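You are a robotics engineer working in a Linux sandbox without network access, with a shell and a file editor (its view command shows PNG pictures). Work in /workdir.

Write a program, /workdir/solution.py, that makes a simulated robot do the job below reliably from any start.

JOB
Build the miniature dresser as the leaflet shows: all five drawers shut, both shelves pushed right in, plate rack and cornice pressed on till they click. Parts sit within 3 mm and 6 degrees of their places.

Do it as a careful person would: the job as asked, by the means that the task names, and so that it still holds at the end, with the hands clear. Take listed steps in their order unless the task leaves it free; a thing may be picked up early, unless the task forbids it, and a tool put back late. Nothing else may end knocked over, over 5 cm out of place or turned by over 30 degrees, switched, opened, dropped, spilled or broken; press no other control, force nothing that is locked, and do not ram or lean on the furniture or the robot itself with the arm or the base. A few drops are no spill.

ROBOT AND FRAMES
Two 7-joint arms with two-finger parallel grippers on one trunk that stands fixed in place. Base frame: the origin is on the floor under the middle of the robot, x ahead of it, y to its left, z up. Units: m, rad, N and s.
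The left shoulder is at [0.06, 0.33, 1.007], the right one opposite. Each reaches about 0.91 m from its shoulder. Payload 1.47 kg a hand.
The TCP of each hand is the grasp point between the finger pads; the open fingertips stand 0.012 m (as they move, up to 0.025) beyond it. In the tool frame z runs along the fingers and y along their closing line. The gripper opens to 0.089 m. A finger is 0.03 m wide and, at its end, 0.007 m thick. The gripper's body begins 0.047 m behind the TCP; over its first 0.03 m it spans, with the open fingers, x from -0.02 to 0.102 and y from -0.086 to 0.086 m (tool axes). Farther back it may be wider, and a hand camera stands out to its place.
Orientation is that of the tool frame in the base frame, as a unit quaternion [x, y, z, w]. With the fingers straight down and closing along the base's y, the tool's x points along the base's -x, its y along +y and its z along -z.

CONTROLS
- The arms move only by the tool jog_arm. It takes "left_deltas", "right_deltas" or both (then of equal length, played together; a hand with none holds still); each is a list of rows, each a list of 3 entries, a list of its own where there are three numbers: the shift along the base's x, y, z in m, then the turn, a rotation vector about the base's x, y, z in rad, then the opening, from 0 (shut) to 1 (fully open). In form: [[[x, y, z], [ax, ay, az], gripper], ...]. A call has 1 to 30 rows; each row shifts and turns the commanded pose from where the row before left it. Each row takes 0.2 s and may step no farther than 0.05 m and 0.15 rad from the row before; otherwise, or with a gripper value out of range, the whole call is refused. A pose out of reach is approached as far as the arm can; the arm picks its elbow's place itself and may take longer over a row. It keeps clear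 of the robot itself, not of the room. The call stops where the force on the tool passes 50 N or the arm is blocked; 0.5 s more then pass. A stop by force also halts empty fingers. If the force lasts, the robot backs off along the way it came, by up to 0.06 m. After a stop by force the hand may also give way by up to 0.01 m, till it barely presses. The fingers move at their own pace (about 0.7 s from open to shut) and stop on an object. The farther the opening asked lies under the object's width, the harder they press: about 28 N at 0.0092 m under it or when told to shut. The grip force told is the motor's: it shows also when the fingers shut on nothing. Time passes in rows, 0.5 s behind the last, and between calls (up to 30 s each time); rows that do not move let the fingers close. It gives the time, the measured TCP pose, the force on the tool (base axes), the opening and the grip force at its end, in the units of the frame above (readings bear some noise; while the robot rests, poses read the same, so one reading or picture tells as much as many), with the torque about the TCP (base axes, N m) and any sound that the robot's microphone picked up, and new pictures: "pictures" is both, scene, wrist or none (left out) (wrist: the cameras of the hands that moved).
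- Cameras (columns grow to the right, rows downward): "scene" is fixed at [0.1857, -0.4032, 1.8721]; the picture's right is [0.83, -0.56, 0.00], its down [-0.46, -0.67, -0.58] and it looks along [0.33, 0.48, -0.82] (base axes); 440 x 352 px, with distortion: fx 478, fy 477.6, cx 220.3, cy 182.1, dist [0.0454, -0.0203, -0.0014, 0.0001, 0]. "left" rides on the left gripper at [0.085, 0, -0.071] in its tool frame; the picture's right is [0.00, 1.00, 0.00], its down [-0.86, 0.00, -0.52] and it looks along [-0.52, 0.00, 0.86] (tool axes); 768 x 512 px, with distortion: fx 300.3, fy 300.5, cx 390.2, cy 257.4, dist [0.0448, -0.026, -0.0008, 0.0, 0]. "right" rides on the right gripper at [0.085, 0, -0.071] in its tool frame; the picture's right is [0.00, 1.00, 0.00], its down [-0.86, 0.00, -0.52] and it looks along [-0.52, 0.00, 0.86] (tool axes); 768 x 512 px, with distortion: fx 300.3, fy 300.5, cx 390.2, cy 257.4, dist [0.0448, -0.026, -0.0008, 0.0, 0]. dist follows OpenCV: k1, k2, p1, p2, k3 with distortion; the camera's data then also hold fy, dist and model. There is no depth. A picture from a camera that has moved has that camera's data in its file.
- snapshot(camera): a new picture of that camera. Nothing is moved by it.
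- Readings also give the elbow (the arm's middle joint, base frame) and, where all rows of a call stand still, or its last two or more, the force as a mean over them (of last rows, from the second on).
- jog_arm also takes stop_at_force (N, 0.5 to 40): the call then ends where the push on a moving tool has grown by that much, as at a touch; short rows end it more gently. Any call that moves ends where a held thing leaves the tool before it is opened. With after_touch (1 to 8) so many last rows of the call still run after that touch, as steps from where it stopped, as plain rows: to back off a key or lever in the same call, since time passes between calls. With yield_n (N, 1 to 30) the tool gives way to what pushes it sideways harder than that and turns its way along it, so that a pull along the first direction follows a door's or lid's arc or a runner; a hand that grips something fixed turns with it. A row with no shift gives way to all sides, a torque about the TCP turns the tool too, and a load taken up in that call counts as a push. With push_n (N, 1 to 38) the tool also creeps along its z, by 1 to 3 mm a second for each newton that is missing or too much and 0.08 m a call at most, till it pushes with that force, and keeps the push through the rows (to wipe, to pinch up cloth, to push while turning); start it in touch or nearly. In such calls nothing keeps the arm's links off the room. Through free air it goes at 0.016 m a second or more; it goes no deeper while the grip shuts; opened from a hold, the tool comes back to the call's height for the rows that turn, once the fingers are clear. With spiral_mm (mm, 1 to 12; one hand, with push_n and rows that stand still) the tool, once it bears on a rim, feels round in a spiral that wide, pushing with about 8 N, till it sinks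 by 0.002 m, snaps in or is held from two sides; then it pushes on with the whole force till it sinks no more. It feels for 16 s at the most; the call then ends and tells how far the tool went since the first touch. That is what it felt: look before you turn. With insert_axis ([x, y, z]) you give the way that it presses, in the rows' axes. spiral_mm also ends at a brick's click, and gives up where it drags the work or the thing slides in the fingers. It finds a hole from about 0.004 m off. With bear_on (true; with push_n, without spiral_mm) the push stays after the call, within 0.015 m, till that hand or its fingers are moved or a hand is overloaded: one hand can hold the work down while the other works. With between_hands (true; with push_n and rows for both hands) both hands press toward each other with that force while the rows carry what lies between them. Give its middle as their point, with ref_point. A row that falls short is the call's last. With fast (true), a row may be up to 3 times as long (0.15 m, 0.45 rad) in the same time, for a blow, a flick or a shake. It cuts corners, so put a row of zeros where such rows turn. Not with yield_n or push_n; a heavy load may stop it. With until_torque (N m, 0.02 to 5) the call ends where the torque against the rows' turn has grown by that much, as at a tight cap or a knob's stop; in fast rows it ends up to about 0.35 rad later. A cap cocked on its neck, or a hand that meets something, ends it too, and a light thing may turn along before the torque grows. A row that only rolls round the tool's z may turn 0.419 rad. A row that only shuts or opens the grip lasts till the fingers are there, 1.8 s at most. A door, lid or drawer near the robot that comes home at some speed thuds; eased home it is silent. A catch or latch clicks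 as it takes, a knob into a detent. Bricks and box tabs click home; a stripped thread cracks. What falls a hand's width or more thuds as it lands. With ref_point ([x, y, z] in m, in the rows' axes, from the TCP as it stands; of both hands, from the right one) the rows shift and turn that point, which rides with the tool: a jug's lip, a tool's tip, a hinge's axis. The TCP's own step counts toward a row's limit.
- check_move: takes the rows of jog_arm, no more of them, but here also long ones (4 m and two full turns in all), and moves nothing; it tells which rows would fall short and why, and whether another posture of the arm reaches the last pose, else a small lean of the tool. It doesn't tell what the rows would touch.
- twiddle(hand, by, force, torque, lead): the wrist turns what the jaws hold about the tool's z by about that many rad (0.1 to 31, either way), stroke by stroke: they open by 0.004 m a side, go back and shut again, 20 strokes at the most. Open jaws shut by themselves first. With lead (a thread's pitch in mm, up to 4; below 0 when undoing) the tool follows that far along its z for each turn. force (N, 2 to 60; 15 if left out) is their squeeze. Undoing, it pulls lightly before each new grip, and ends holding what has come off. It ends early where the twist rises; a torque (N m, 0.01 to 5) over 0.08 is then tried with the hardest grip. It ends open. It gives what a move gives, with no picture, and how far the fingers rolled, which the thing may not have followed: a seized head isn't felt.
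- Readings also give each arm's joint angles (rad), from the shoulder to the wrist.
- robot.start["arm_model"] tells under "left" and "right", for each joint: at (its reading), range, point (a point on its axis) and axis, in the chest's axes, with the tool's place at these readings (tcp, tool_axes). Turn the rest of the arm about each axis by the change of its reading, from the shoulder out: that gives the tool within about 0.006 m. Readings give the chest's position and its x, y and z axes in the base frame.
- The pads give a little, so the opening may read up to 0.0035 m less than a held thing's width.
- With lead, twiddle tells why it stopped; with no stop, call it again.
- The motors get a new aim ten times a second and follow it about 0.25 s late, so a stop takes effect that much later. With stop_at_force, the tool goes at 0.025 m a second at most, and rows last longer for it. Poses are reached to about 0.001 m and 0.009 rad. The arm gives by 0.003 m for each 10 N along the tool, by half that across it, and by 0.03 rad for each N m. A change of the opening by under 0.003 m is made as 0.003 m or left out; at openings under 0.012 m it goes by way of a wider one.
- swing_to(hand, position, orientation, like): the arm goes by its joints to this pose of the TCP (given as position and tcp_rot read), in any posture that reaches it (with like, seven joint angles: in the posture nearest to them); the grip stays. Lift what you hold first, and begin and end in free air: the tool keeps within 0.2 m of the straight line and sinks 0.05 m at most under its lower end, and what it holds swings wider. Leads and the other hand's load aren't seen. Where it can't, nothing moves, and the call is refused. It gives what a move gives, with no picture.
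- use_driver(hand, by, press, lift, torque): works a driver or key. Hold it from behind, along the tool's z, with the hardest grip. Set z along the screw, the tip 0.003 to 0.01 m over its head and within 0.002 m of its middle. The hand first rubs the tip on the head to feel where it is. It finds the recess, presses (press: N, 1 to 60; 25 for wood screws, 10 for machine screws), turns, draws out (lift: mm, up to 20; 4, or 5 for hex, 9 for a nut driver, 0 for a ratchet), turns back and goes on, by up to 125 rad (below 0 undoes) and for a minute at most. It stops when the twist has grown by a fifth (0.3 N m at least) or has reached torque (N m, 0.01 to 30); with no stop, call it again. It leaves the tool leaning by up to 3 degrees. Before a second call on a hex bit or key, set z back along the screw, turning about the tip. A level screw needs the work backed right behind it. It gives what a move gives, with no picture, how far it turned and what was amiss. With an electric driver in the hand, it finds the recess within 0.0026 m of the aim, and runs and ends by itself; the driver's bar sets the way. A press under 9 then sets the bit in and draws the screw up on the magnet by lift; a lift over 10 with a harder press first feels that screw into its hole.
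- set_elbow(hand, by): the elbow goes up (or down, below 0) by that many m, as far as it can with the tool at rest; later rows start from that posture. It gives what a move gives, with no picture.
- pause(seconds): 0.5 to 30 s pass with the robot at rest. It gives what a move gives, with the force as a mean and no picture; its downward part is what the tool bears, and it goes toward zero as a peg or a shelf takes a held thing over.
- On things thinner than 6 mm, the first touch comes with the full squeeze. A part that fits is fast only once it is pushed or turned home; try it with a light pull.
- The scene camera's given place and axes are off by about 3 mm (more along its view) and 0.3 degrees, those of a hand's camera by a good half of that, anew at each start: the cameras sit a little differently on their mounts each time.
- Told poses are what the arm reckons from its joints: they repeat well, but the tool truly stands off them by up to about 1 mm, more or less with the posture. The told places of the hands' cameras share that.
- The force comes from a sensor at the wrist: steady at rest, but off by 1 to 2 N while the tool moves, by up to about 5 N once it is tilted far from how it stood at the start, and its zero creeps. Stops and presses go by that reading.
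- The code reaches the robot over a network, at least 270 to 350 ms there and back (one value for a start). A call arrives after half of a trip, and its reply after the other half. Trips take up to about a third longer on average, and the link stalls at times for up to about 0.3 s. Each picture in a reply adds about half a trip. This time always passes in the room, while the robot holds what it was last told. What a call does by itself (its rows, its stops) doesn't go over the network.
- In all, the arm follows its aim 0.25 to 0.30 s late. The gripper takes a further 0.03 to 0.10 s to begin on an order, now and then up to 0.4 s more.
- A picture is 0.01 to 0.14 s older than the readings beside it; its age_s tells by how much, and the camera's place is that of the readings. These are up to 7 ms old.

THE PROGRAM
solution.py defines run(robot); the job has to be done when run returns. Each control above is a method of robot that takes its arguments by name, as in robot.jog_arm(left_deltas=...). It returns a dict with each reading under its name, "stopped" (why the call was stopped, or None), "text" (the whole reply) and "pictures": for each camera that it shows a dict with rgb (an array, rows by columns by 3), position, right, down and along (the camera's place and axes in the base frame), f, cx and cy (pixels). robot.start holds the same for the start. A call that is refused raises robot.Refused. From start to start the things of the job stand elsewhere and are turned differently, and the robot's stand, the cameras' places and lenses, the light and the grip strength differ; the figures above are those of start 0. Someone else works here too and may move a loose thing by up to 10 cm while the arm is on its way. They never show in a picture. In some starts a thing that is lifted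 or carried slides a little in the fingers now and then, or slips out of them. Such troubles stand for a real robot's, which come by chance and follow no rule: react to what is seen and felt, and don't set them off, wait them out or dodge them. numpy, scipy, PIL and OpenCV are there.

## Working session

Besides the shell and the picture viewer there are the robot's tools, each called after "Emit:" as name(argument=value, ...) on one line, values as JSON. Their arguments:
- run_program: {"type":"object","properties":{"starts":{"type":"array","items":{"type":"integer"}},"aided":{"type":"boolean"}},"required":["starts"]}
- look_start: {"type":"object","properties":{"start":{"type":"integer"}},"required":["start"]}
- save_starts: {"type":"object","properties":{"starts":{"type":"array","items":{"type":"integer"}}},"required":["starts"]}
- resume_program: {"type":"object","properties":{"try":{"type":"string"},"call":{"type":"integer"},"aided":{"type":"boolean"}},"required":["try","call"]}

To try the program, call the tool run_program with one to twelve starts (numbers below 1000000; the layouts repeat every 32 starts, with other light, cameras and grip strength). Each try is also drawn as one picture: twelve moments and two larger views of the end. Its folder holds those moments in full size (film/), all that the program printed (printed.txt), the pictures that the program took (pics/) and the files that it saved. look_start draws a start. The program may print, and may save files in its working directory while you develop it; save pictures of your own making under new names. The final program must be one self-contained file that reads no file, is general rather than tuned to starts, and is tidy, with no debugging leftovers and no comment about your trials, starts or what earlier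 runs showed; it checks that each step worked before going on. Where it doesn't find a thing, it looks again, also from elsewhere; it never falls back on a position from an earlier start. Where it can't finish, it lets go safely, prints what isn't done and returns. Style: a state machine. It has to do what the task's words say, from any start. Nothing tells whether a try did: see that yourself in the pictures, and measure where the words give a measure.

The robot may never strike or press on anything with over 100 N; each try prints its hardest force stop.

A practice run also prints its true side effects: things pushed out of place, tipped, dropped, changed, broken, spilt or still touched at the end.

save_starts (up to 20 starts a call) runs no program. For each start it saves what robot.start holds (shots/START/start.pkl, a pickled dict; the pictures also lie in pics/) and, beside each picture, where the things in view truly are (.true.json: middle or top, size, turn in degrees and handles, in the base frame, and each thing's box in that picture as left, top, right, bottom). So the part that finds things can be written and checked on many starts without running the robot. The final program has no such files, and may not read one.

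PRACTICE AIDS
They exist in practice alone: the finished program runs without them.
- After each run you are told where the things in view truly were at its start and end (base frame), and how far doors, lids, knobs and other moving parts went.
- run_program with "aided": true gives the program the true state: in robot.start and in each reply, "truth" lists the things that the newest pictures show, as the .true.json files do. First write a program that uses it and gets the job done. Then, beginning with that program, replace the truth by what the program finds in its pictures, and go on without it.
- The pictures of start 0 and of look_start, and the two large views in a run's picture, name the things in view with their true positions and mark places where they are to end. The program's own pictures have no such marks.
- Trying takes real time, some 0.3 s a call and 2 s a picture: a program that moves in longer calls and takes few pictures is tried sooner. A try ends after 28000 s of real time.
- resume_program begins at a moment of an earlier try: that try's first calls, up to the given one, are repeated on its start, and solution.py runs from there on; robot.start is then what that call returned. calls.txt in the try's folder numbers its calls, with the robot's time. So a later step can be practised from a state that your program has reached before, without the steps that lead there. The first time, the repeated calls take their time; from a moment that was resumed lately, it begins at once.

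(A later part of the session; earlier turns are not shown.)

```bash
cd /workdir; ps aux | grep -E "python3" | grep -v grep | head; echo ---; cat /tmp/f1.txt | tail -60; echo ---; cat /tmp/f2.txt | tail -60; wc -l src/*.py
```

```text
---
1 51s 10 co 2,0 r0.91 f212 | pl 1,3 r0.84 f4
3 26s 10 co 1,0 r1.06 f14
5 24s 10 co 2,1 r1.07 f72
11 26s 10 !co 2,179 r0.97 f63
13 30s 10 co 1,0 r1.15 f106
16/0 24s 10 co 1,0 r1.17 f51
16/1 55s 10 !co 18,0 r0.73 f151 | !pl 6,180 r0.98 f80
16/2 246s 9 co 1,0 r0.71 f38
---
23 25s 10 co 1,0 r1.15 f186
28 106s 10 co 1,0 r0.71 f89
30 21s 10 co 1,0 r1.03 f70
31 33s 10 co 1,0 r0.98 f68
16/3 46s 10 co 1,0 r1.11 f50
16/5 33s 10 co 2,1 r1.12 f147
16/6 60s 10 co 1,0 r1.03 f50
4 149s 9 co 1,0 r1.01 f181
   114 src/10_math.py
   114 src/20_shape.py
    76 src/25_blocks.py
   224 src/30_fit.py
   160 src/35_find.py
   104 src/40_arm.py
    48 src/45_hand.py
   192 src/48_parts.py
   138 src/60_rig.py
   131 src/65_plan.py
   186 src/70_work.py
   252 src/75_see.py
   379 src/80_choose.py
   342 src/85_handle.py
   210 src/90_run.py
  2670 total
```

```bash
cd /workdir; cat src/10_math.py src/20_shape.py src/25_blocks.py
```

```text
import collections
import contextlib
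import copy
import enum
import functools
import itertools
from types import SimpleNamespace

import cv2
import numpy as np
from scipy.sparse.csgraph import dijkstra
from scipy.spatial import ConvexHull, cKDTree
from scipy.spatial.transform import Rotation

MM = 0.001
DEG = np.pi / 180
EX, EY, EZ = np.eye(3)


# ---------------------------------------------------------------- poses (4 x 4)

def unit(v):
    v = np.asarray(v, float)
    return v / np.linalg.norm(v)


def pose(p=(0, 0, 0), R=None):
    T = np.eye(4)
    T[:3, 3] = p
    if R is not None:
        T[:3, :3] = R
    return T


def shift(x=0.0, y=0.0, z=0.0):
    return pose((x, y, z))


def turn(vector):
    return pose(R=cv2.Rodrigues(np.asarray(vector, float))[0])


def inv(T):
    return pose(-T[:3, :3].T @ T[:3, 3], T[:3, :3].T)


def apply(T, points):
    return np.asarray(points) @ T[:3, :3].T + T[:3, 3]


def rotvec(R):
    return Rotation.from_matrix(R[:3, :3]).as_rotvec()


def upright(x, y, z, yaw):
    return shift(x, y, z) @ turn(EZ * yaw)


def heading(v):
    return np.arctan2(v[1], v[0])


def level(angle):
    return np.array([np.cos(angle), np.sin(angle), 0.0])


def wrap(angle):
    return (angle + np.pi) % (2 * np.pi) - np.pi


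def axes(z, y):
    """The rotation with this z axis whose y axis is nearest to the given one."""
    z = unit(z)
    y = unit(np.asarray(y, float) - z * np.dot(y, z))
    return np.column_stack([np.cross(y, z), y, z])


def moved(T, by):
    return pose(by) @ T


def turned_about(T, point, vector):
    return pose(point) @ turn(vector) @ pose(-np.asarray(point)) @ T


def gap(A, B):
    """The distance and the angle between two poses."""
    return np.linalg.norm(A[:3, 3] - B[:3, 3]), np.linalg.norm(rotvec(A[:3, :3] @ B[:3, :3].T))


def near(A, B, mm, degrees):
    distance, angle = gap(A, B)
    return distance < mm * MM and angle < degrees * DEG


def blend(A, B, s):
    R = turn(rotvec(B[:3, :3] @ A[:3, :3].T) * s)[:3, :3] @ A[:3, :3]
    return pose(A[:3, 3] + s * (B[:3, 3] - A[:3, 3]), R)


def nudge(T, step):
    """T shifted and turned in its own axes by the six numbers of step."""
    return T @ pose(step[:3], turn(step[3:])[:3, :3])


def offset(A, B):
    """The step with which nudge takes A to B."""
    D = inv(A) @ B
    return np.concatenate([D[:3, 3], rotvec(D)])


def placed(poses, points):
    """The points at each of the poses."""
    return points @ poses[:, :3, :3].transpose(0, 2, 1) + poses[:, None, :3, 3]


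# ---------------------------------------------------------------- shapes

def box(x0, x1, y0, y1, z0, z1):
    return np.array(list(itertools.product((x0, x1), (y0, y1), (z0, z1))), float)


def hull(*point_sets):
    return np.vstack(point_sets)


def mirrored(points):
    return points * (-1, 1, 1)


def facets(points):
    """The planes of a convex solid and its edges, as pairs of point numbers."""
    planes = []
    for plane in ConvexHull(points).equations:
        if not any(np.allclose(plane, other, atol=1e-7) for other in planes):
            planes.append(plane)
    planes = np.array(planes)
    on = np.abs(points @ planes[:, :3].T + planes[:, 3]) < 1e-7
    corners = np.flatnonzero(on.sum(1) >= 3)
    return planes, [(a, b) for a, b in itertools.combinations(corners, 2)
                    if (on[a] & on[b]).sum() >= 2 and np.abs(points[a] - points[b]).max() > 1e-7]


class Shape:
    """A union of coloured convex solids (given in mm), with points along the edges that show."""

    def __init__(self, solids, spacing=2.0):
        self.solids = [points * MM for points, _ in solids]
        self.colours = [colour for _, colour in solids]
        found = [facets(points) for points in self.solids]
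        self.planes = np.zeros((len(found), 10, 4))
        self.planes[..., 3] = -1
        rows = []
        for k, (planes, edges) in enumerate(found):
            self.planes[k, :len(planes)] = planes
            for a, b in edges:
                A, B = self.solids[k][a], self.solids[k][b]
                count = max(1, round(np.linalg.norm(B - A) / (spacing * MM)))
                for s in (np.arange(count) + 0.5) / count:
                    rows.append([*(A + s * (B - A)), *unit(B - A)])
        rows = np.array(rows)
        keep = self.true_edges(rows[:, :3], rows[:, 3:])
        self.points, self.dirs = rows[keep, :3], rows[keep, 3:]
        self.measure()

    def measure(self):
        corners = np.vstack(self.solids)
        self.low, self.high = corners.min(0), corners.max(0)
        self.centre, self.half = (self.low + self.high) / 2, (self.high - self.low) / 2

    def joined(self, other, by):
        """This shape together with another one that is shifted by a vector."""
        both, planes = copy.copy(self), other.planes.copy()
        planes[..., 3] -= planes[..., :3] @ by
        both.solids, both.colours = self.solids + [solid + by for solid in other.solids], self.colours + other.colours
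        both.points, both.dirs = np.vstack([self.points, other.points + by]), np.vstack([self.dirs, other.dirs])
        both.planes = np.vstack([self.planes, planes])
        both.measure()
        return both

    def corners(self, margin=0.0):
        return box(*np.column_stack([self.low - margin, self.high + margin]).ravel())

    def depth_inside(self, points):
        """How deep each point lies in each solid; below zero outside."""
        return -(points @ self.planes[..., :3].reshape(-1, 3).T + self.planes[..., 3].ravel()).reshape(
            len(points), *self.planes.shape[:2]).max(2)

    def true_edges(self, points, dirs):
        """Keeps outer corners and changes of colour; drops seams and buried edges."""
        u = np.cross(dirs, unit((0.31, 0.57, 0.76)))
        u /= np.linalg.norm(u, axis=1, keepdims=True)
        v = np.cross(dirs, u)
        numbers = np.unique(self.colours, return_inverse=True)[1] + 1
        ring = np.zeros((len(points), 36), int)
        for i, a in enumerate(np.arange(36) * 10 * DEG):
            inside = self.depth_inside(points + 0.05 * MM * (np.cos(a) * u + np.sin(a) * v)) > -1e-9
            ring[:, i] = np.where(inside.any(1), numbers[inside.argmax(1)], 0)
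        empty = ring == 0
        rim = np.where(~empty & (np.roll(empty, 1, 1) | np.roll(empty, -1, 1)), ring, 0)
        two_colours = rim.max(1) != np.where(rim > 0, rim, 99).min(1)
        keep = (empty.sum(1) > 19) | (two_colours & (empty.sum(1) > 4))
        for i, j in sorted(cKDTree(points).query_pairs(0.9 * MM)):
            same_line = np.linalg.norm(np.cross(points[i] - points[j], dirs[i])) < 1e-6
            if keep[i] and same_line and abs(dirs[i] @ dirs[j]) > 0.999:
                keep[j] = False
        return keep

    def spans(self, origins, rays, shrink=0.0):
        """Where rays enter and leave each solid, in units of their length."""
        normals = self.planes[..., :3].reshape(-1, 3).T
        shape = (len(rays), *self.planes.shape[:2])
        speed = (rays @ normals).reshape(shape)
        height = (np.atleast_2d(origins) @ normals + self.planes[..., 3].ravel() + shrink).reshape(-1, *shape[1:])
        speed = np.where(np.abs(speed) < 1e-12, 1e-12, speed)
        t = -height / speed
        return np.where(speed < 0, t, -np.inf).max(2), np.where(speed > 0, t, np.inf).min(2)

    def hides(self, eye, points, shrink=0.04 * MM):
        """Which points this shape hides from the eye, all in the shape's own frame."""
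        enter, leave = self.spans(eye, points - eye, shrink)
        return ((enter < leave) & (enter < 1) & (leave > 0)).any(1)

    def first_hit(self, eye, rays):
        """The number of the solid that each ray meets first (-1 for none), and how far along."""
        enter, leave = self.spans(eye, rays)
        enter = np.where((enter < leave) & (enter > 0), enter, np.inf)
        return np.where(np.isfinite(enter.min(1)), enter.argmin(1), -1), enter.min(1)


class Blocks:
    """Boxes with rounded edges, for telling what would be touched and what is hidden."""

    def __init__(self, rows=()):
        """Each row holds a pose, the three half sizes and the rounding."""
        self.rows = list(rows)
        self.poses = np.reshape([row[0] for row in self.rows], (-1, 4, 4))
        self.halves = np.reshape([row[1] for row in self.rows], (-1, 3))
        self.rounds = np.array([row[2] for row in self.rows], float)

    @staticmethod
    def of(*limits):
        """From the limits x0, x1, y0, y1, z0, z1 of each box, in mm."""
        pairs = np.reshape(limits, (-1, 3, 2)) * MM
        return Blocks((pose(pair.mean(1)), np.ptp(pair, axis=1) / 2, 0.0) for pair in pairs)

    @staticmethod
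    def rod(a, b, radius):
        frame = pose((a + b) / 2, axes(b - a, (0.31, 0.57, 0.76)))
        return Blocks([(frame, (0, 0, np.linalg.norm(b - a) / 2), radius)])

    def __add__(self, other):
        return Blocks(self.rows + other.rows)

    def at(self, T, grown=0.0):
        return Blocks((T @ frame, half, rounding + grown) for frame, half, rounding in self.rows)

    def local(self, points, which=slice(None)):
        poses = self.poses[which]
        turned = points.astype(np.float32) @ poses[:, :3, :3].transpose(1, 2, 0).reshape(3, -1).astype(np.float32)
        origins = np.einsum("bi,bij->jb", poses[:, :3, 3], poses[:, :3, :3]).astype(np.float32)
        return turned.reshape(len(points), 3, len(poses)) - origins

    def distance(self, points, which=slice(None)):
        """From each point to each box; below zero inside."""
        out = np.abs(self.local(points, which)) - self.halves[which].T.astype(np.float32)
        deepest = np.minimum(np.maximum(np.maximum(out[:, 0], out[:, 1]), out[:, 2]), 0)
        out = np.maximum(out, 0) ** 2
        return np.sqrt(out[:, 0] + out[:, 1] + out[:, 2]) + deepest - self.rounds[which]

    def clearance(self, centres, radii, enough=0.05):
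        """For each row of balls, the least gap to any box."""
        gaps = np.full(len(centres), enough)
        for start in range(0, len(centres) if self.rows else 0, 24):
            some = centres[start:start + 24]
            middle = some.mean(1)
            extent = (np.linalg.norm(some - middle[:, None], axis=2) + radii).max(1)
            near = (self.distance(middle) < extent[:, None] + enough).any(0)
            if near.any():
                found = self.distance(some.reshape(-1, 3), near).min(1).reshape(some.shape[:2]) - radii
                gaps[start:start + 24] = np.minimum(enough, found.min(1))
        return gaps

    def hides(self, eye, points):
        if not self.rows:
            return np.zeros(len(points), bool)
        start = self.local(eye[None])
        ray = self.local(points) - start
        ray[np.abs(ray) < 1e-9] = 1e-9
        size = (self.halves.T + self.rounds).astype(np.float32)
        one, two = (-size - start) / ray, (size - start) / ray
        enter, leave = np.minimum(one, two).max(1), np.maximum(one, two).min(1)
        return ((enter < leave) & (enter < 1) & (enter > 0)).any(1)

    def balls(self, least=3 * MM, most=22 * MM):
        """Centres and radii of balls that fill the boxes."""
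        centres, radii = [], []
        for frame, half, rounding in self.rows:
            radius = np.clip(min(half), least, most)
            lines = [np.linspace(-1, 1, int(np.ceil(1.3 * (h - radius) / radius)) + 1) * (h - radius) if h > radius
                     else [0.0] for h in half]
            centres.extend(apply(frame, list(itertools.product(*lines))))
            radii.extend([1.1 * radius + rounding] * (len(centres) - len(radii)))
        return np.array(centres), np.array(radii)
```

```bash
cd /workdir; cat dev/sim.py; (OMP_NUM_THREADS=1 nohup python3 dev/sim.py "range(1,32,2)" > /tmp/s1.txt 2>&1 &); (OMP_NUM_THREADS=1 nohup python3 dev/sim.py "range(2,32,2)" > /tmp/s2.txt 2>&1 &)
```

```text
# kinematic dry run of the whole flow with perfect sight: sim.py "[layouts]" [-v]
exec(open('/workdir/dev/mock.py').read().split("if __name__")[0])
import traceback
V='-v' in sys.argv
class Robot:
    class Refused(Exception): pass
    def __init__(s,n): s.start=Fake(n).start; s.t=0; s.calls=0
    def bind(s,w):
        s.w=w; s.q={h.name:h.q.copy() for h in w.hands}; s.T={h.name:h.T.copy() for h in w.hands}; s.wd={h.name:OPEN for h in w.hands}; s.arm={h.name:h.arm for h in w.hands}; s.stop={h.name:0 for h in w.hands}
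    def rep(s):
        s.calls+=1; d={'text':'','stopped':None}
        for n in s.q: d.update({n+'_position':s.T[n][:3,3],n+'_tcp_rot':Rotation.from_matrix(s.T[n][:3,:3]).as_quat(),n+'_joint angles':s.q[n],n+'_gripper_width':s.wd[n],n+'_ft_force':np.zeros(3)})
        return d
    def jog_arm(s,left_deltas=None,right_deltas=None,**k):
        n,rows=('left',left_deltas) if left_deltas else ('right',right_deltas); P=[]
        for a,b,g in rows:
            assert np.linalg.norm(a)<=0.05 and np.linalg.norm(b)<=0.15
            s.T[n]=moved(turned_about(s.T[n],s.T[n][:3,3],b),a); P.append(s.T[n])
        tr,ok=s.arm[n].follow(s.q[n],P); s.q[n]=tr[0,-1]; s.t+=0.2*len(rows)+0.9
        if s.arm[n].slack(s.q[n])[0]<0: print('    joint limit',n,s.q[n].round(2))
        if g>0: s.stop[n]=0
        s.wd[n]=max(g*OPEN,s.stop[n]); return s.rep()
    def swing_to(s,hand,position,orientation,like):
        s.T[hand]=pose(position,Rotation.from_quat(orientation).as_matrix()); s.q[hand]=np.array(like); s.t+=3; return s.rep()
class Dry(Builder):
    def snap(s,hand): s.rig.robot.t+=0.6; return 1
    def track(s,*a): return True
    def weigh_facing(s,*a): pass
    def notice(s,*a): pass
    def refresh(s,*a): return True
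    def measure(s,*a): pass
    def bear(s,*a): s.rig.clicks+=1
    def gauge(s,*a): return 1e-4
    def on_orient(s): return State.PLAN
    def lose(s,part): print('    lose',part.kind.name); part.T,part.hand=s.where(part),None; rest=part.kind.rests[0]; part.T=upright(*part.T[:2,3],0.73,heading(part.T[:,0]))@rest
    def close(s,hand,least,most,name): s.rig.robot.stop[hand.name]=least; Builder.close(s,hand,least,most,name)
    def move_for(s,part,site):
        t=time.time(); m=Builder.move_for(s,part,site)
        if not part.hand: s.notes.append(part.kind.name[:2]+('?' if not m else ('' if m.drop.aim.slot else '>')+m.pick.hand.name[0].upper()+('+' if m.meeting else '')))
        if V: print('  ',s.slot.name,'|',part.kind.name,tell(m) if m and m.pick.slant else m and 'held', '%.0fs'%(time.time()-t),flush=True)
        return m
    def hold_down(s,*a):
        r=Builder.hold_down(s,*a)
        if not r: s.notes.append('NOBRACE')
        return r
    def watch(s,*a):
        r=Builder.watch(s,*a)
        if not r: s.notes.append('NOWATCH')
        return r
    def put_down(s,*a): s.notes.append('DUMP'); Builder.put_down(s,*a)
if __name__=='__main__':
  for n in eval(sys.argv[1]):
    w0=world(n); r=Robot(n); w=Dry(r); r.bind(w); w.furnish(w0.bench.T,w0.leaflet.T); w.parts=w0.parts; w.notes=[]; w.searches=3
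    for p in w.parts: p.facing=999
    t=time.time()
    try: w.run()
    except Exception: traceback.print_exc()
    print(n,len(w.done),'cpu %.0f t %.0f'%(time.time()-t,r.t),' '.join(w.notes),flush=True)
```

```bash
cd /workdir; cat src/30_fit.py src/35_find.py
```

```text
# ---------------------------------------------------------------- fitting shapes to pictures

class View:
    """A picture with its camera, and with the hands as they stood when it was taken."""

    def __init__(self, picture, camera, tools=None, screens=Blocks()):
        self.image = cv2.GaussianBlur(np.asarray(picture["rgb"], np.float32), (0, 0), 0.6)
        self.focus = np.array([picture["f"], picture.get("fy", picture["f"])])
        self.centre = np.array([picture["cx"], picture["cy"]])
        self.dist = picture.get("dist", np.zeros(5))
        self.camera, self.tools, self.screens, self.table = camera, tools, screens, None
        steps = np.linalg.norm(self.image[::4, 1:] - self.image[::4, :-1], axis=2)
        self.grain = max(1.0, float(np.median(steps)))

    def pixels(self, q):
        """Where points in the camera's frame fall in the picture."""
        depth = np.maximum(q[..., 2], 1e-6)
        x, y = q[..., 0] / depth, q[..., 1] / depth
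        k1, k2, p1, p2, k3 = self.dist
        r2 = x * x + y * y
        near = np.minimum(r2, 2.2)
        swell = 1 + near * (k1 + near * (k2 + near * k3))
        return np.stack([x * swell + 2 * p1 * x * y + p2 * (near + 2 * x * x),
                         y * swell + p1 * (near + 2 * y * y) + 2 * p2 * x * y], -1) * self.focus + self.centre

    def inside(self, q, border=4):
        uv = self.pixels(q)
        size = np.array(self.image.shape[1::-1])
        return ((q[..., 2] > 0.02) & (np.hypot(q[..., 0], q[..., 1]) < 1.4 * q[..., 2])
                & (uv > border).all(-1) & (uv < size - 1 - border).all(-1))

    def shows(self, points, things=()):
        """Which points of the room are in the picture, and hidden by no hand and no given thing."""
        seen = self.inside(apply(inv(self.camera), points))
        for thing in things:
            if seen.any():
                back = inv(thing.pose_in(self))
                seen[seen] = ~thing.shape.hides(apply(back, self.camera[:3, 3]), apply(back, points[seen]))
        seen[seen] = ~self.screens.hides(self.camera[:3, 3], points[seen])
        return seen

    def sample(self, uv):
        uv = np.atleast_3d(uv).astype(np.float32) if uv.ndim == 3 else uv[None].astype(np.float32)
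        return cv2.remap(self.image, uv[..., 0], uv[..., 1], cv2.INTER_CUBIC, borderMode=cv2.BORDER_REPLICATE)

    def colours(self, points):
        if not len(points):
            return np.zeros((0, 3))
        return np.maximum(self.sample(self.pixels(apply(inv(self.camera), points)))[0], 1)


class Thing:
    """A shape and its pose: in the room, or in the tool's frame while a hand holds it."""

    def __init__(self, shape, T):
        self.shape, self.T, self.hand = shape, T, None

    def pose_in(self, view):
        return view.tools[self.hand] @ self.T if self.hand else self.T

    def at(self, T):
        other = copy.copy(self)
        other.T = T
        return other


class Trace:
    """The edge points of one thing that one view should show."""

    def __init__(self, thing, view, others=(), limit=700):
        self.thing, self.view = thing, view
        shape = thing.shape
        seen = view.shows(apply(thing.pose_in(view), shape.points), [thing, *others])
        self.points, self.dirs = shape.points[seen], shape.dirs[seen]
        self.place(view.camera)
        self.weight = np.clip(self.stretch / 500, 0, 1)
        a, b = cKDTree(self.uv).query_pairs(4.0, output_type="ndarray").T
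        apart = np.abs(((self.uv[a] - self.uv[b]) * self.normal[a]).sum(1))
        crowded = (apart > 0.4) & (apart < 2.6) & (np.abs((self.normal[a] * self.normal[b]).sum(1)) > 0.95)
        self.weight[np.union1d(a[crowded], b[crowded])] *= 0.25
        some = slice(None, None, max(1, int(np.ceil(len(self.points) / limit))))
        self.points, self.dirs, self.weight = self.points[some], self.dirs[some], self.weight[some]
        self.place(view.camera)

    def place(self, camera):
        """Projects the points; also how each moves across its edge as the thing or the camera moves."""
        M = inv(camera) @ self.thing.pose_in(self.view)
        q = apply(M, self.points)
        self.uv = self.view.pixels(q)
        slopes = np.stack([self.view.pixels(q + 1e-5 * e) - self.uv for e in np.eye(3)], 2) / 1e-5
        along = np.einsum("nij,nj->ni", slopes, self.dirs @ M[:3, :3].T)
        self.stretch = np.linalg.norm(along, axis=1) + 1e-9
        self.tangent = along / self.stretch[:, None]
        self.normal = self.tangent[:, ::-1] * (-1, 1)
        across = np.einsum("ni,nij->nj", self.normal, slopes)
        own = across @ M[:3, :3]
        self.by_thing = np.hstack([own, np.cross(self.points, own)])
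        self.by_camera = -np.hstack([across, np.cross(q, across)])

    def edges(self, reach):
        """Looks across each edge, every half pixel: the offsets, and each step's place and strength."""
        offsets = np.arange(-reach - 1, reach + 1.1, 0.5)
        line = self.uv[:, None] + self.normal[:, None] * offsets[:, None]
        profile = sum(self.view.sample(line + self.tangent[:, None] * s) for s in (-2, -0.7, 0.7, 2)) / 4
        slope = np.linalg.norm(profile[:, 2:] - profile[:, :-2], axis=2)
        before, here, after = slope[:, :-2], slope[:, 1:-1], slope[:, 2:]
        strength = np.where((here > before) & (here >= after), here ** 2 / (here ** 2 + (1.8 * self.view.grain) ** 2), 0)
        strength *= here > 0.35 * cv2.dilate(slope, np.ones((1, 11)))[:, 1:-1]
        fine = 0.25 * (before - after) / np.minimum(before - 2 * here + after, -1e-6)
        return offsets[2:-2], offsets[2:-2] + np.clip(fine, -0.25, 0.25), strength

    def match(self, reach):
        """For each point the offset of the likeliest edge, and its strength."""
        _, places, strength = self.edges(reach)
        best = (strength * np.exp(-0.5 * (places / (0.6 * reach)) ** 2)).argmax(1)
        rows = np.arange(len(best))
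        return places[rows, best], strength[rows, best]


def traces_of(thing, views, others=(), limit=700):
    traces = [Trace(thing, view, [o for o in others if o is not thing], limit) for view in views]
    return [trace for trace in traces if len(trace.points) >= 6]


def support(thing, views, others=(), slack=0.9):
    """The share of a thing's edges that the pictures show where they should be."""
    total = found = 0.0
    for trace in traces_of(thing, views, others, 400):
        places, strength = trace.match(2)
        found += (trace.weight * strength * np.exp(-0.5 * (places / slack) ** 2)).sum()
        total += trace.weight.sum()
    return found / (total + 4)


def search(thing, views, spread, others=(), count=1200):
    """Moves a thing, within the six spreads (own axes), to where most of its edges show."""
    traces = traces_of(thing, views, others, max(120, 500 // len(views)))
    if not traces:
        return
    rates = np.vstack([trace.by_thing for trace in traces]) * spread
    weight = np.concatenate([trace.weight for trace in traces])
    scale = max(1.0, np.sqrt((rates ** 2).sum(1).mean()))
    reach = int(min(45, np.percentile(np.abs(rates).sum(1), 90) + 3))
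    peaks = np.vstack([trace.edges(reach)[2] for trace in traces]).astype(np.float32)
    random = np.random.default_rng(0)
    steps = random.uniform(-1, 1, (count, 6))
    steps[0] = 0
    for blur in (0.16 * scale, 0.09 * scale, 0.04 * scale, 0.0):
        blur = max(blur, 0.8)
        table = peaks.copy()
        for k in range(1, min(int(5 * blur) + 1, peaks.shape[1])):
            fade = np.float32(np.exp(-0.5 * (k / 2 / blur) ** 2))
            table[:, k:] = np.maximum(table[:, k:], fade * peaks[:, :-k])
            table[:, :-k] = np.maximum(table[:, :-k], fade * peaks[:, k:])
        table = (table - table.mean(1, keepdims=True)) * weight[:, None]
        cells = np.clip(np.rint(2 * (steps @ rates.T + reach)).astype(int), 0, table.shape[1] - 1)
        scores = table[np.arange(len(table)), cells].sum(1)
        best = steps[np.argsort(-scores)[:count // 30]]
        steps = np.clip(np.vstack([best, np.repeat(best, 20, 0) + random.normal(0, blur / scale, (20 * len(best), 6))]), -1.2, 1.2)
    thing.T = nudge(thing.T, best[0] * spread)


def slide(thing, views, others=(), reach=0.03):
    """Moves a long thing along its length, which only its ends can tell, to where most of its edges show."""
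    traces, start, scores = traces_of(thing, views, others, 300), thing.T, []
    shifts = np.arange(-reach, reach + 0.1 * MM, 1 * MM)
    for by in shifts:
        thing.T, score = start @ shift(x=by), -20 * abs(by)
        for trace in traces:
            trace.place(trace.view.camera)
            places, strength = trace.match(3)
            score += (trace.weight * strength * np.exp(-0.5 * (places / 2) ** 2)).sum()
        scores.append(score)
    thing.T = start @ shift(x=shifts[np.argmax(scores)])


def refine(things, views, spreads, others=(), priors=None, wobble=None, reaches=(3, 2, 1.5, 1.5)):
    """Fits the things together. Each is drawn toward its prior pose as its six spreads allow.

    With wobble, each camera may be off by that much (m). Returns each thing's remaining doubt.
    """
    priors = priors or [thing.T.copy() for thing in things]
    everything = [*things, *(other for other in others if other not in things)]
    n = len(things)
    stiffness = 1 / np.concatenate([*spreads, *[np.repeat([wobble or 1e-7, 2.5 * (wobble or 1e-7)], 3)] * len(views)]) ** 2
    slips = np.zeros((len(views), 6))
    for i, reach in enumerate(reaches):
        if i in (0, 2):
            traces = [(k, trace) for k, thing in enumerate(things) for trace in traces_of(thing, views, everything)]
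        H = np.diag(stiffness)
        g = stiffness * np.concatenate([*(offset(thing.T, prior) for thing, prior in zip(things, priors)), -slips.ravel()])
        rows = []
        for k, trace in traces:
            v = views.index(trace.view)
            trace.place(nudge(trace.view.camera, slips[v]))
            places, strength = trace.match(reach)
            weight = trace.weight * strength
            J = np.zeros((len(places), len(g)))
            J[:, 6 * k:6 * k + 6], J[:, 6 * (n + v):6 * (n + v) + 6] = trace.by_thing, trace.by_camera
            rows.append((J, places, weight * min(1, 60 / (weight.sum() + 1e-9)) / 0.35 ** 2))
        step, normal = np.zeros(len(g)), H
        if rows:
            J, places, weight = (np.concatenate(part) for part in zip(*rows))
            for _ in range(4):
                robust = weight / (1 + ((places - J @ step) / (reach / 3)) ** 2)
                normal = H + J.T @ (J * robust[:, None])
                step = np.linalg.solve(normal, g + J.T @ (robust * places))
        for k, thing in enumerate(things):
            thing.T = nudge(thing.T, step[6 * k:6 * k + 6])
        slips += step[6 * n:].reshape(-1, 6)
    return np.sqrt(np.diag(np.linalg.inv(normal)))[:6 * n].reshape(n, 6)


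def spread(mm, degrees):
    """Six spreads from shifts in mm and turns in degrees, each one number or three."""
    return np.concatenate([np.ones(3) * mm * MM, np.ones(3) * degrees * DEG]) + 1e-7


def lying(thing, mm, degrees):
    """A thing's six spreads, from shifts and turns that are given in the room's axes."""
    shares = np.abs(thing.T[:3, :3].T)
    return spread(shares @ np.broadcast_to(mm, 3), shares @ np.broadcast_to(degrees, 3))


# ---------------------------------------------------------------- finding shapes in pictures

def edge_field(view):
    """For each pixel a complex number: how clear an edge is there, and twice the heading that it has if level."""
    gx, gy = (cv2.Sobel(view.image, cv2.CV_32F, *order, scale=0.125) for order in ((1, 0), (0, 1)))
    tensor = (gx * gx - gy * gy).sum(2) + 2j * (gx * gy).sum(2)
    size = np.abs(tensor).astype(np.float32) + 1e-6
    clear = size / (size + (1.2 * view.grain) ** 2) * size / cv2.dilate(size, np.ones((3, 3)))
    across = np.sqrt(tensor / size)
    rows, columns = np.indices(size.shape)
    x, y = (columns - view.centre[0]) / view.focus[0], (rows - view.centre[1]) / view.focus[1]
    normal = np.stack([across.real, across.imag, -x * across.real - y * across.imag], -1) @ view.camera[:2, :3].T
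    field = -(normal[..., 0] + 1j * normal[..., 1]) ** 2
    field *= clear / (np.abs(field) + 1e-9)
    return np.dstack([field.real, field.imag]).astype(np.float32)


class Relief:
    """The edges of some views, laid over a level grid at any height."""

    def __init__(self, views, low, high, rim, cell=2 * MM):
        self.views, self.cell, self.low = views, cell, np.asarray(low[:2]) - rim
        self.rim = round(rim / cell)
        self.shape = tuple(np.rint((np.asarray(high[:2]) + rim - self.low) / cell).astype(int))
        self.spots = np.moveaxis(np.indices(self.shape), 0, -1) * cell + self.low
        self.fields, self.layers = [self.prepare(view) for view in views], {}

    def prepare(self, view):
        """A view's widened edges, with a weight that is zero where a hand is in the way."""
        middle = np.append(self.spots.mean((0, 1)), TABLE_TOP)
        blur = np.clip(0.8 * self.cell * view.focus[0] / np.linalg.norm(view.camera[:3, 3] - middle), 1, 2.5)
        field = cv2.GaussianBlur(edge_field(view), (0, 0), blur) * (1.6 * blur)
        field /= np.maximum(1, np.linalg.norm(field, axis=2, keepdims=True))
        height, width = field.shape[:2]
        uv = np.moveaxis(np.mgrid[2:height:4, 2:width:4][::-1], 0, -1)
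        rays = np.dstack([(uv - view.centre) / view.focus, np.ones(uv.shape[:2])]).reshape(-1, 3)
        free = ~view.screens.hides(view.camera[:3, 3], apply(view.camera, rays * 2))
        free = cv2.resize(free.reshape(uv.shape[:2]).astype(np.float32), (width, height))[..., None]
        return np.dstack([field * free, free]).astype(np.float32)

    def layer(self, number):
        if number not in self.layers:
            points = np.dstack([self.spots, np.full(self.shape, number * self.cell)])[::4, ::4]
            total = np.zeros((*self.shape, 3), np.float32)
            to_fine = np.float32([[4, 0, 0], [0, 4, 0]])
            for view, field in zip(self.views, self.fields):
                q = apply(inv(view.camera), points)
                sharpness = np.minimum(1, (self.cell * view.focus[0] / np.linalg.norm(q, axis=2) / 2) ** 2)
                coarse = np.dstack([view.pixels(q), sharpness * (np.hypot(q[..., 0], q[..., 1]) < 1.5 * q[..., 2])])
                fine = cv2.warpAffine(np.clip(coarse, -1e4, 1e4).astype(np.float32), to_fine, self.shape[::-1],
                                      borderMode=cv2.BORDER_REPLICATE)
                total += cv2.remap(field, fine[..., 0], fine[..., 1], cv2.INTER_LINEAR) * fine[..., 2:]
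            self.layers[number] = np.ascontiguousarray(np.moveaxis(total[..., :2] / (total[..., 2:] + 0.05), 2, 0))
        return self.layers[number]

    def candidates(self, shape, rest, yaws, count):
        """The likeliest poses of a shape that lies as in rest, but shifted and turned; each with a score."""
        points, dirs = apply(rest, shape.points), shape.dirs @ rest[:3, :3].T
        eyes = apply(inv(rest), [rest[:3, 3] + 0.3 * EZ + 0.15 * level(a) for a in np.arange(5) * 72 * DEG])
        shown = np.mean([~shape.hides(eye, shape.points) for eye in eyes], 0) > 0.7
        usable = np.flatnonzero(shown & (np.abs(dirs[:, 2]) < 0.5))
        usable = np.random.default_rng(0).permutation(usable)[:70]
        points, slants = points[usable], 2 * np.arctan2(dirs[usable, 1], dirs[usable, 0])
        layers = [self.layer(round(z / self.cell)) for z in points[:, 2]]
        rows, columns = np.array(self.shape) - 2 * self.rim
        best, best_yaw = np.full((rows, columns), -np.inf, np.float32), np.zeros((rows, columns))
        for yaw in yaws:
            score = np.zeros((rows, columns), np.float32)
            cells = np.clip(np.rint(apply(turn(EZ * yaw), points)[:, :2] / self.cell).astype(int), -self.rim, self.rim) + self.rim
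            for layer, (i, j), slant in zip(layers, cells, slants + 2 * yaw):
                for plane, share in zip(layer, (np.cos(slant), np.sin(slant))):
                    cv2.scaleAdd(plane[i:i + rows, j:j + columns], share, score, score)
            best_yaw[score > best] = yaw
            best = np.maximum(best, score)
        peaks = np.argwhere(best == cv2.dilate(best, np.ones((9, 9))))
        peaks = peaks[np.argsort(-best[tuple(peaks.T)])[:count]]
        return [(best[i, j] / len(points), upright(*self.spots[i + self.rim, j + self.rim], 0, best_yaw[i, j]) @ rest) for i, j in peaks]


# Each colour's warmth and greenness, taken against the table's, and how much the warmth varies.
TINTS = {"table": (0.0, 0.0, 0.08), "green": (0.29, 0.125, 0.1), "white": (0.39, 0.0, 0.1), "beige": (0.55, 0.025, 0.11),
         "yellow": (0.77, 0.075, 0.14), "brown": (0.85, 0.01, 0.15), "tan": (0.75, 0.02, 0.17)}


def tint(colours):
    red, green, blue = np.log(colours + 6).T
    return np.column_stack([red - blue, green - (red + blue) / 2])


def table_tint(view, bench):
    """The tint of the bare table in a view, or None if too little of it shows."""
    spots = apply(bench, np.random.default_rng(0).uniform((0, -1, 0), (0.4, 0, 0), (1500, 3)))
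    tints = tint(view.colours(spots[view.shows(spots)]))
    bluest = tints[tints[:, 0] < min(-0.1, np.percentile(tints[:, 0], 60))] if len(tints) else tints
    return np.median(bluest, 0) if len(bluest) > 60 else None


def colour_votes(thing, view, others, frame=None):
    """For each pixel on a thing, how much its colour speaks for the thing (up to 1) or against it (down to -1)."""
    T = thing.pose_in(view)
    q = apply(inv(view.camera) @ (T if frame is None else frame), thing.shape.corners(5 * MM))
    if q[:, 2].min() < 0.02:
        return np.zeros(0)
    step = max(1 / view.focus[0], np.ptp(q[:, :2] / q[:, 2:], axis=0).prod() ** 0.5 / 90)
    x, y = (np.arange(max(-1.3, line.min()), min(1.3, line.max()), step) for line in (q[:, :2] / q[:, 2:]).T)
    rays = np.stack(np.meshgrid(x, y, [1.0]), -1).reshape(-1, 3)
    own = inv(T) @ view.camera
    solids, depth = thing.shape.first_hit(own[:3, 3], rays @ own[:3, :3].T)
    spots = apply(view.camera, rays[solids >= 0] * depth[solids >= 0, None])
    seen = view.shows(spots, [other for other in others if other is not thing])
    colours = view.colours(spots[seen])
    tints = tint(colours) - view.table

    def density(expected):
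        return np.exp(-0.5 * (((tints[:, 0] - expected[..., 0]) / expected[..., 2]) ** 2 + ((tints[:, 1] - expected[..., 1]) / 0.035) ** 2))
    expected = np.array([TINTS[colour] for colour in thing.shape.colours])[solids[solids >= 0][seen]]
    odds = np.log(density(expected) + 0.02) - np.log(2 * density(np.array(TINTS["table"])) + 0.15)
    return np.clip(odds / 2, -1, 1) * (colours.max(1) > 18) * (colours.max(1) < 250)


def rating(thing, views, others):
    """How well edges and colours agree with a thing: about 1 where it is there, under 0.7 where it isn't."""
    votes = np.concatenate([colour_votes(thing, view, others) for view in views])
    return support(thing, views, others, 1.2) + 0.3 * votes.sum() / (np.abs(votes).sum() + 5)


def facing_votes(thing, twin, view, others):
    """How much more a view speaks for a thing as it is than for the same thing turned by twin."""
    def votes(one, frame):
        total = 0.5 * colour_votes(one, view, others, frame).sum()
        for trace in traces_of(one, [view], others, 9999):
            places, strength = trace.match(2)
            total += (trace.weight * (strength * np.exp(-0.5 * (places / 1.2) ** 2) - 0.55)).sum()
        return total

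    margins = []
    for T in (thing.T, thing.T @ twin):
        one = thing.at(T)
        refine([one], [view], [spread(1, 1)], others, reaches=(2, 1.5))
        margins.append(votes(one, one.pose_in(view)) - votes(one.at(one.T @ twin), one.pose_in(view)))
    return (margins[0] - margins[1]) / 2


def knob_votes(drawer, twin, view, others):
    """How much more a view speaks for a drawer as it is than for the same one turned by twin, going by its brown knob."""
    spots = np.array(list(itertools.product((-1.5, -0.75, 0, 0.75, 1.5), (-5.5, -4.5, -3.5), (-1.5, 0, 1.5)))) * MM + EZ * drawer.shape.centre[2]

    def votes(T):
        eye = apply(inv(T), view.camera[:3, 3])
        points = np.array([apply(T, spots + EX * aside) for aside in (0, -6.5 * MM, 6.5 * MM)])
        seen = view.shows(points.reshape(-1, 3), others).reshape(3, -1).all(0) & ~Blocks(drawer.kind.blocks.rows[:-1]).hides(eye, spots)
        if seen.mean() < 0.6:
            return 0
        warmth = np.array([tint(view.colours(line[seen]))[:, 0] for line in points])
        contrast, ray = np.percentile(warmth[0] - warmth[1:].max(0), 80), eye - spots.mean(0)
        would_show = abs(unit(ray)[0]) < 0.75 and np.linalg.norm(ray) < 0.4
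        return 130 * (contrast > 0.16) - 65 * (contrast < 0.08 and would_show)
    return votes(drawer.pose_in(view)) - votes(drawer.pose_in(view) @ twin)
```

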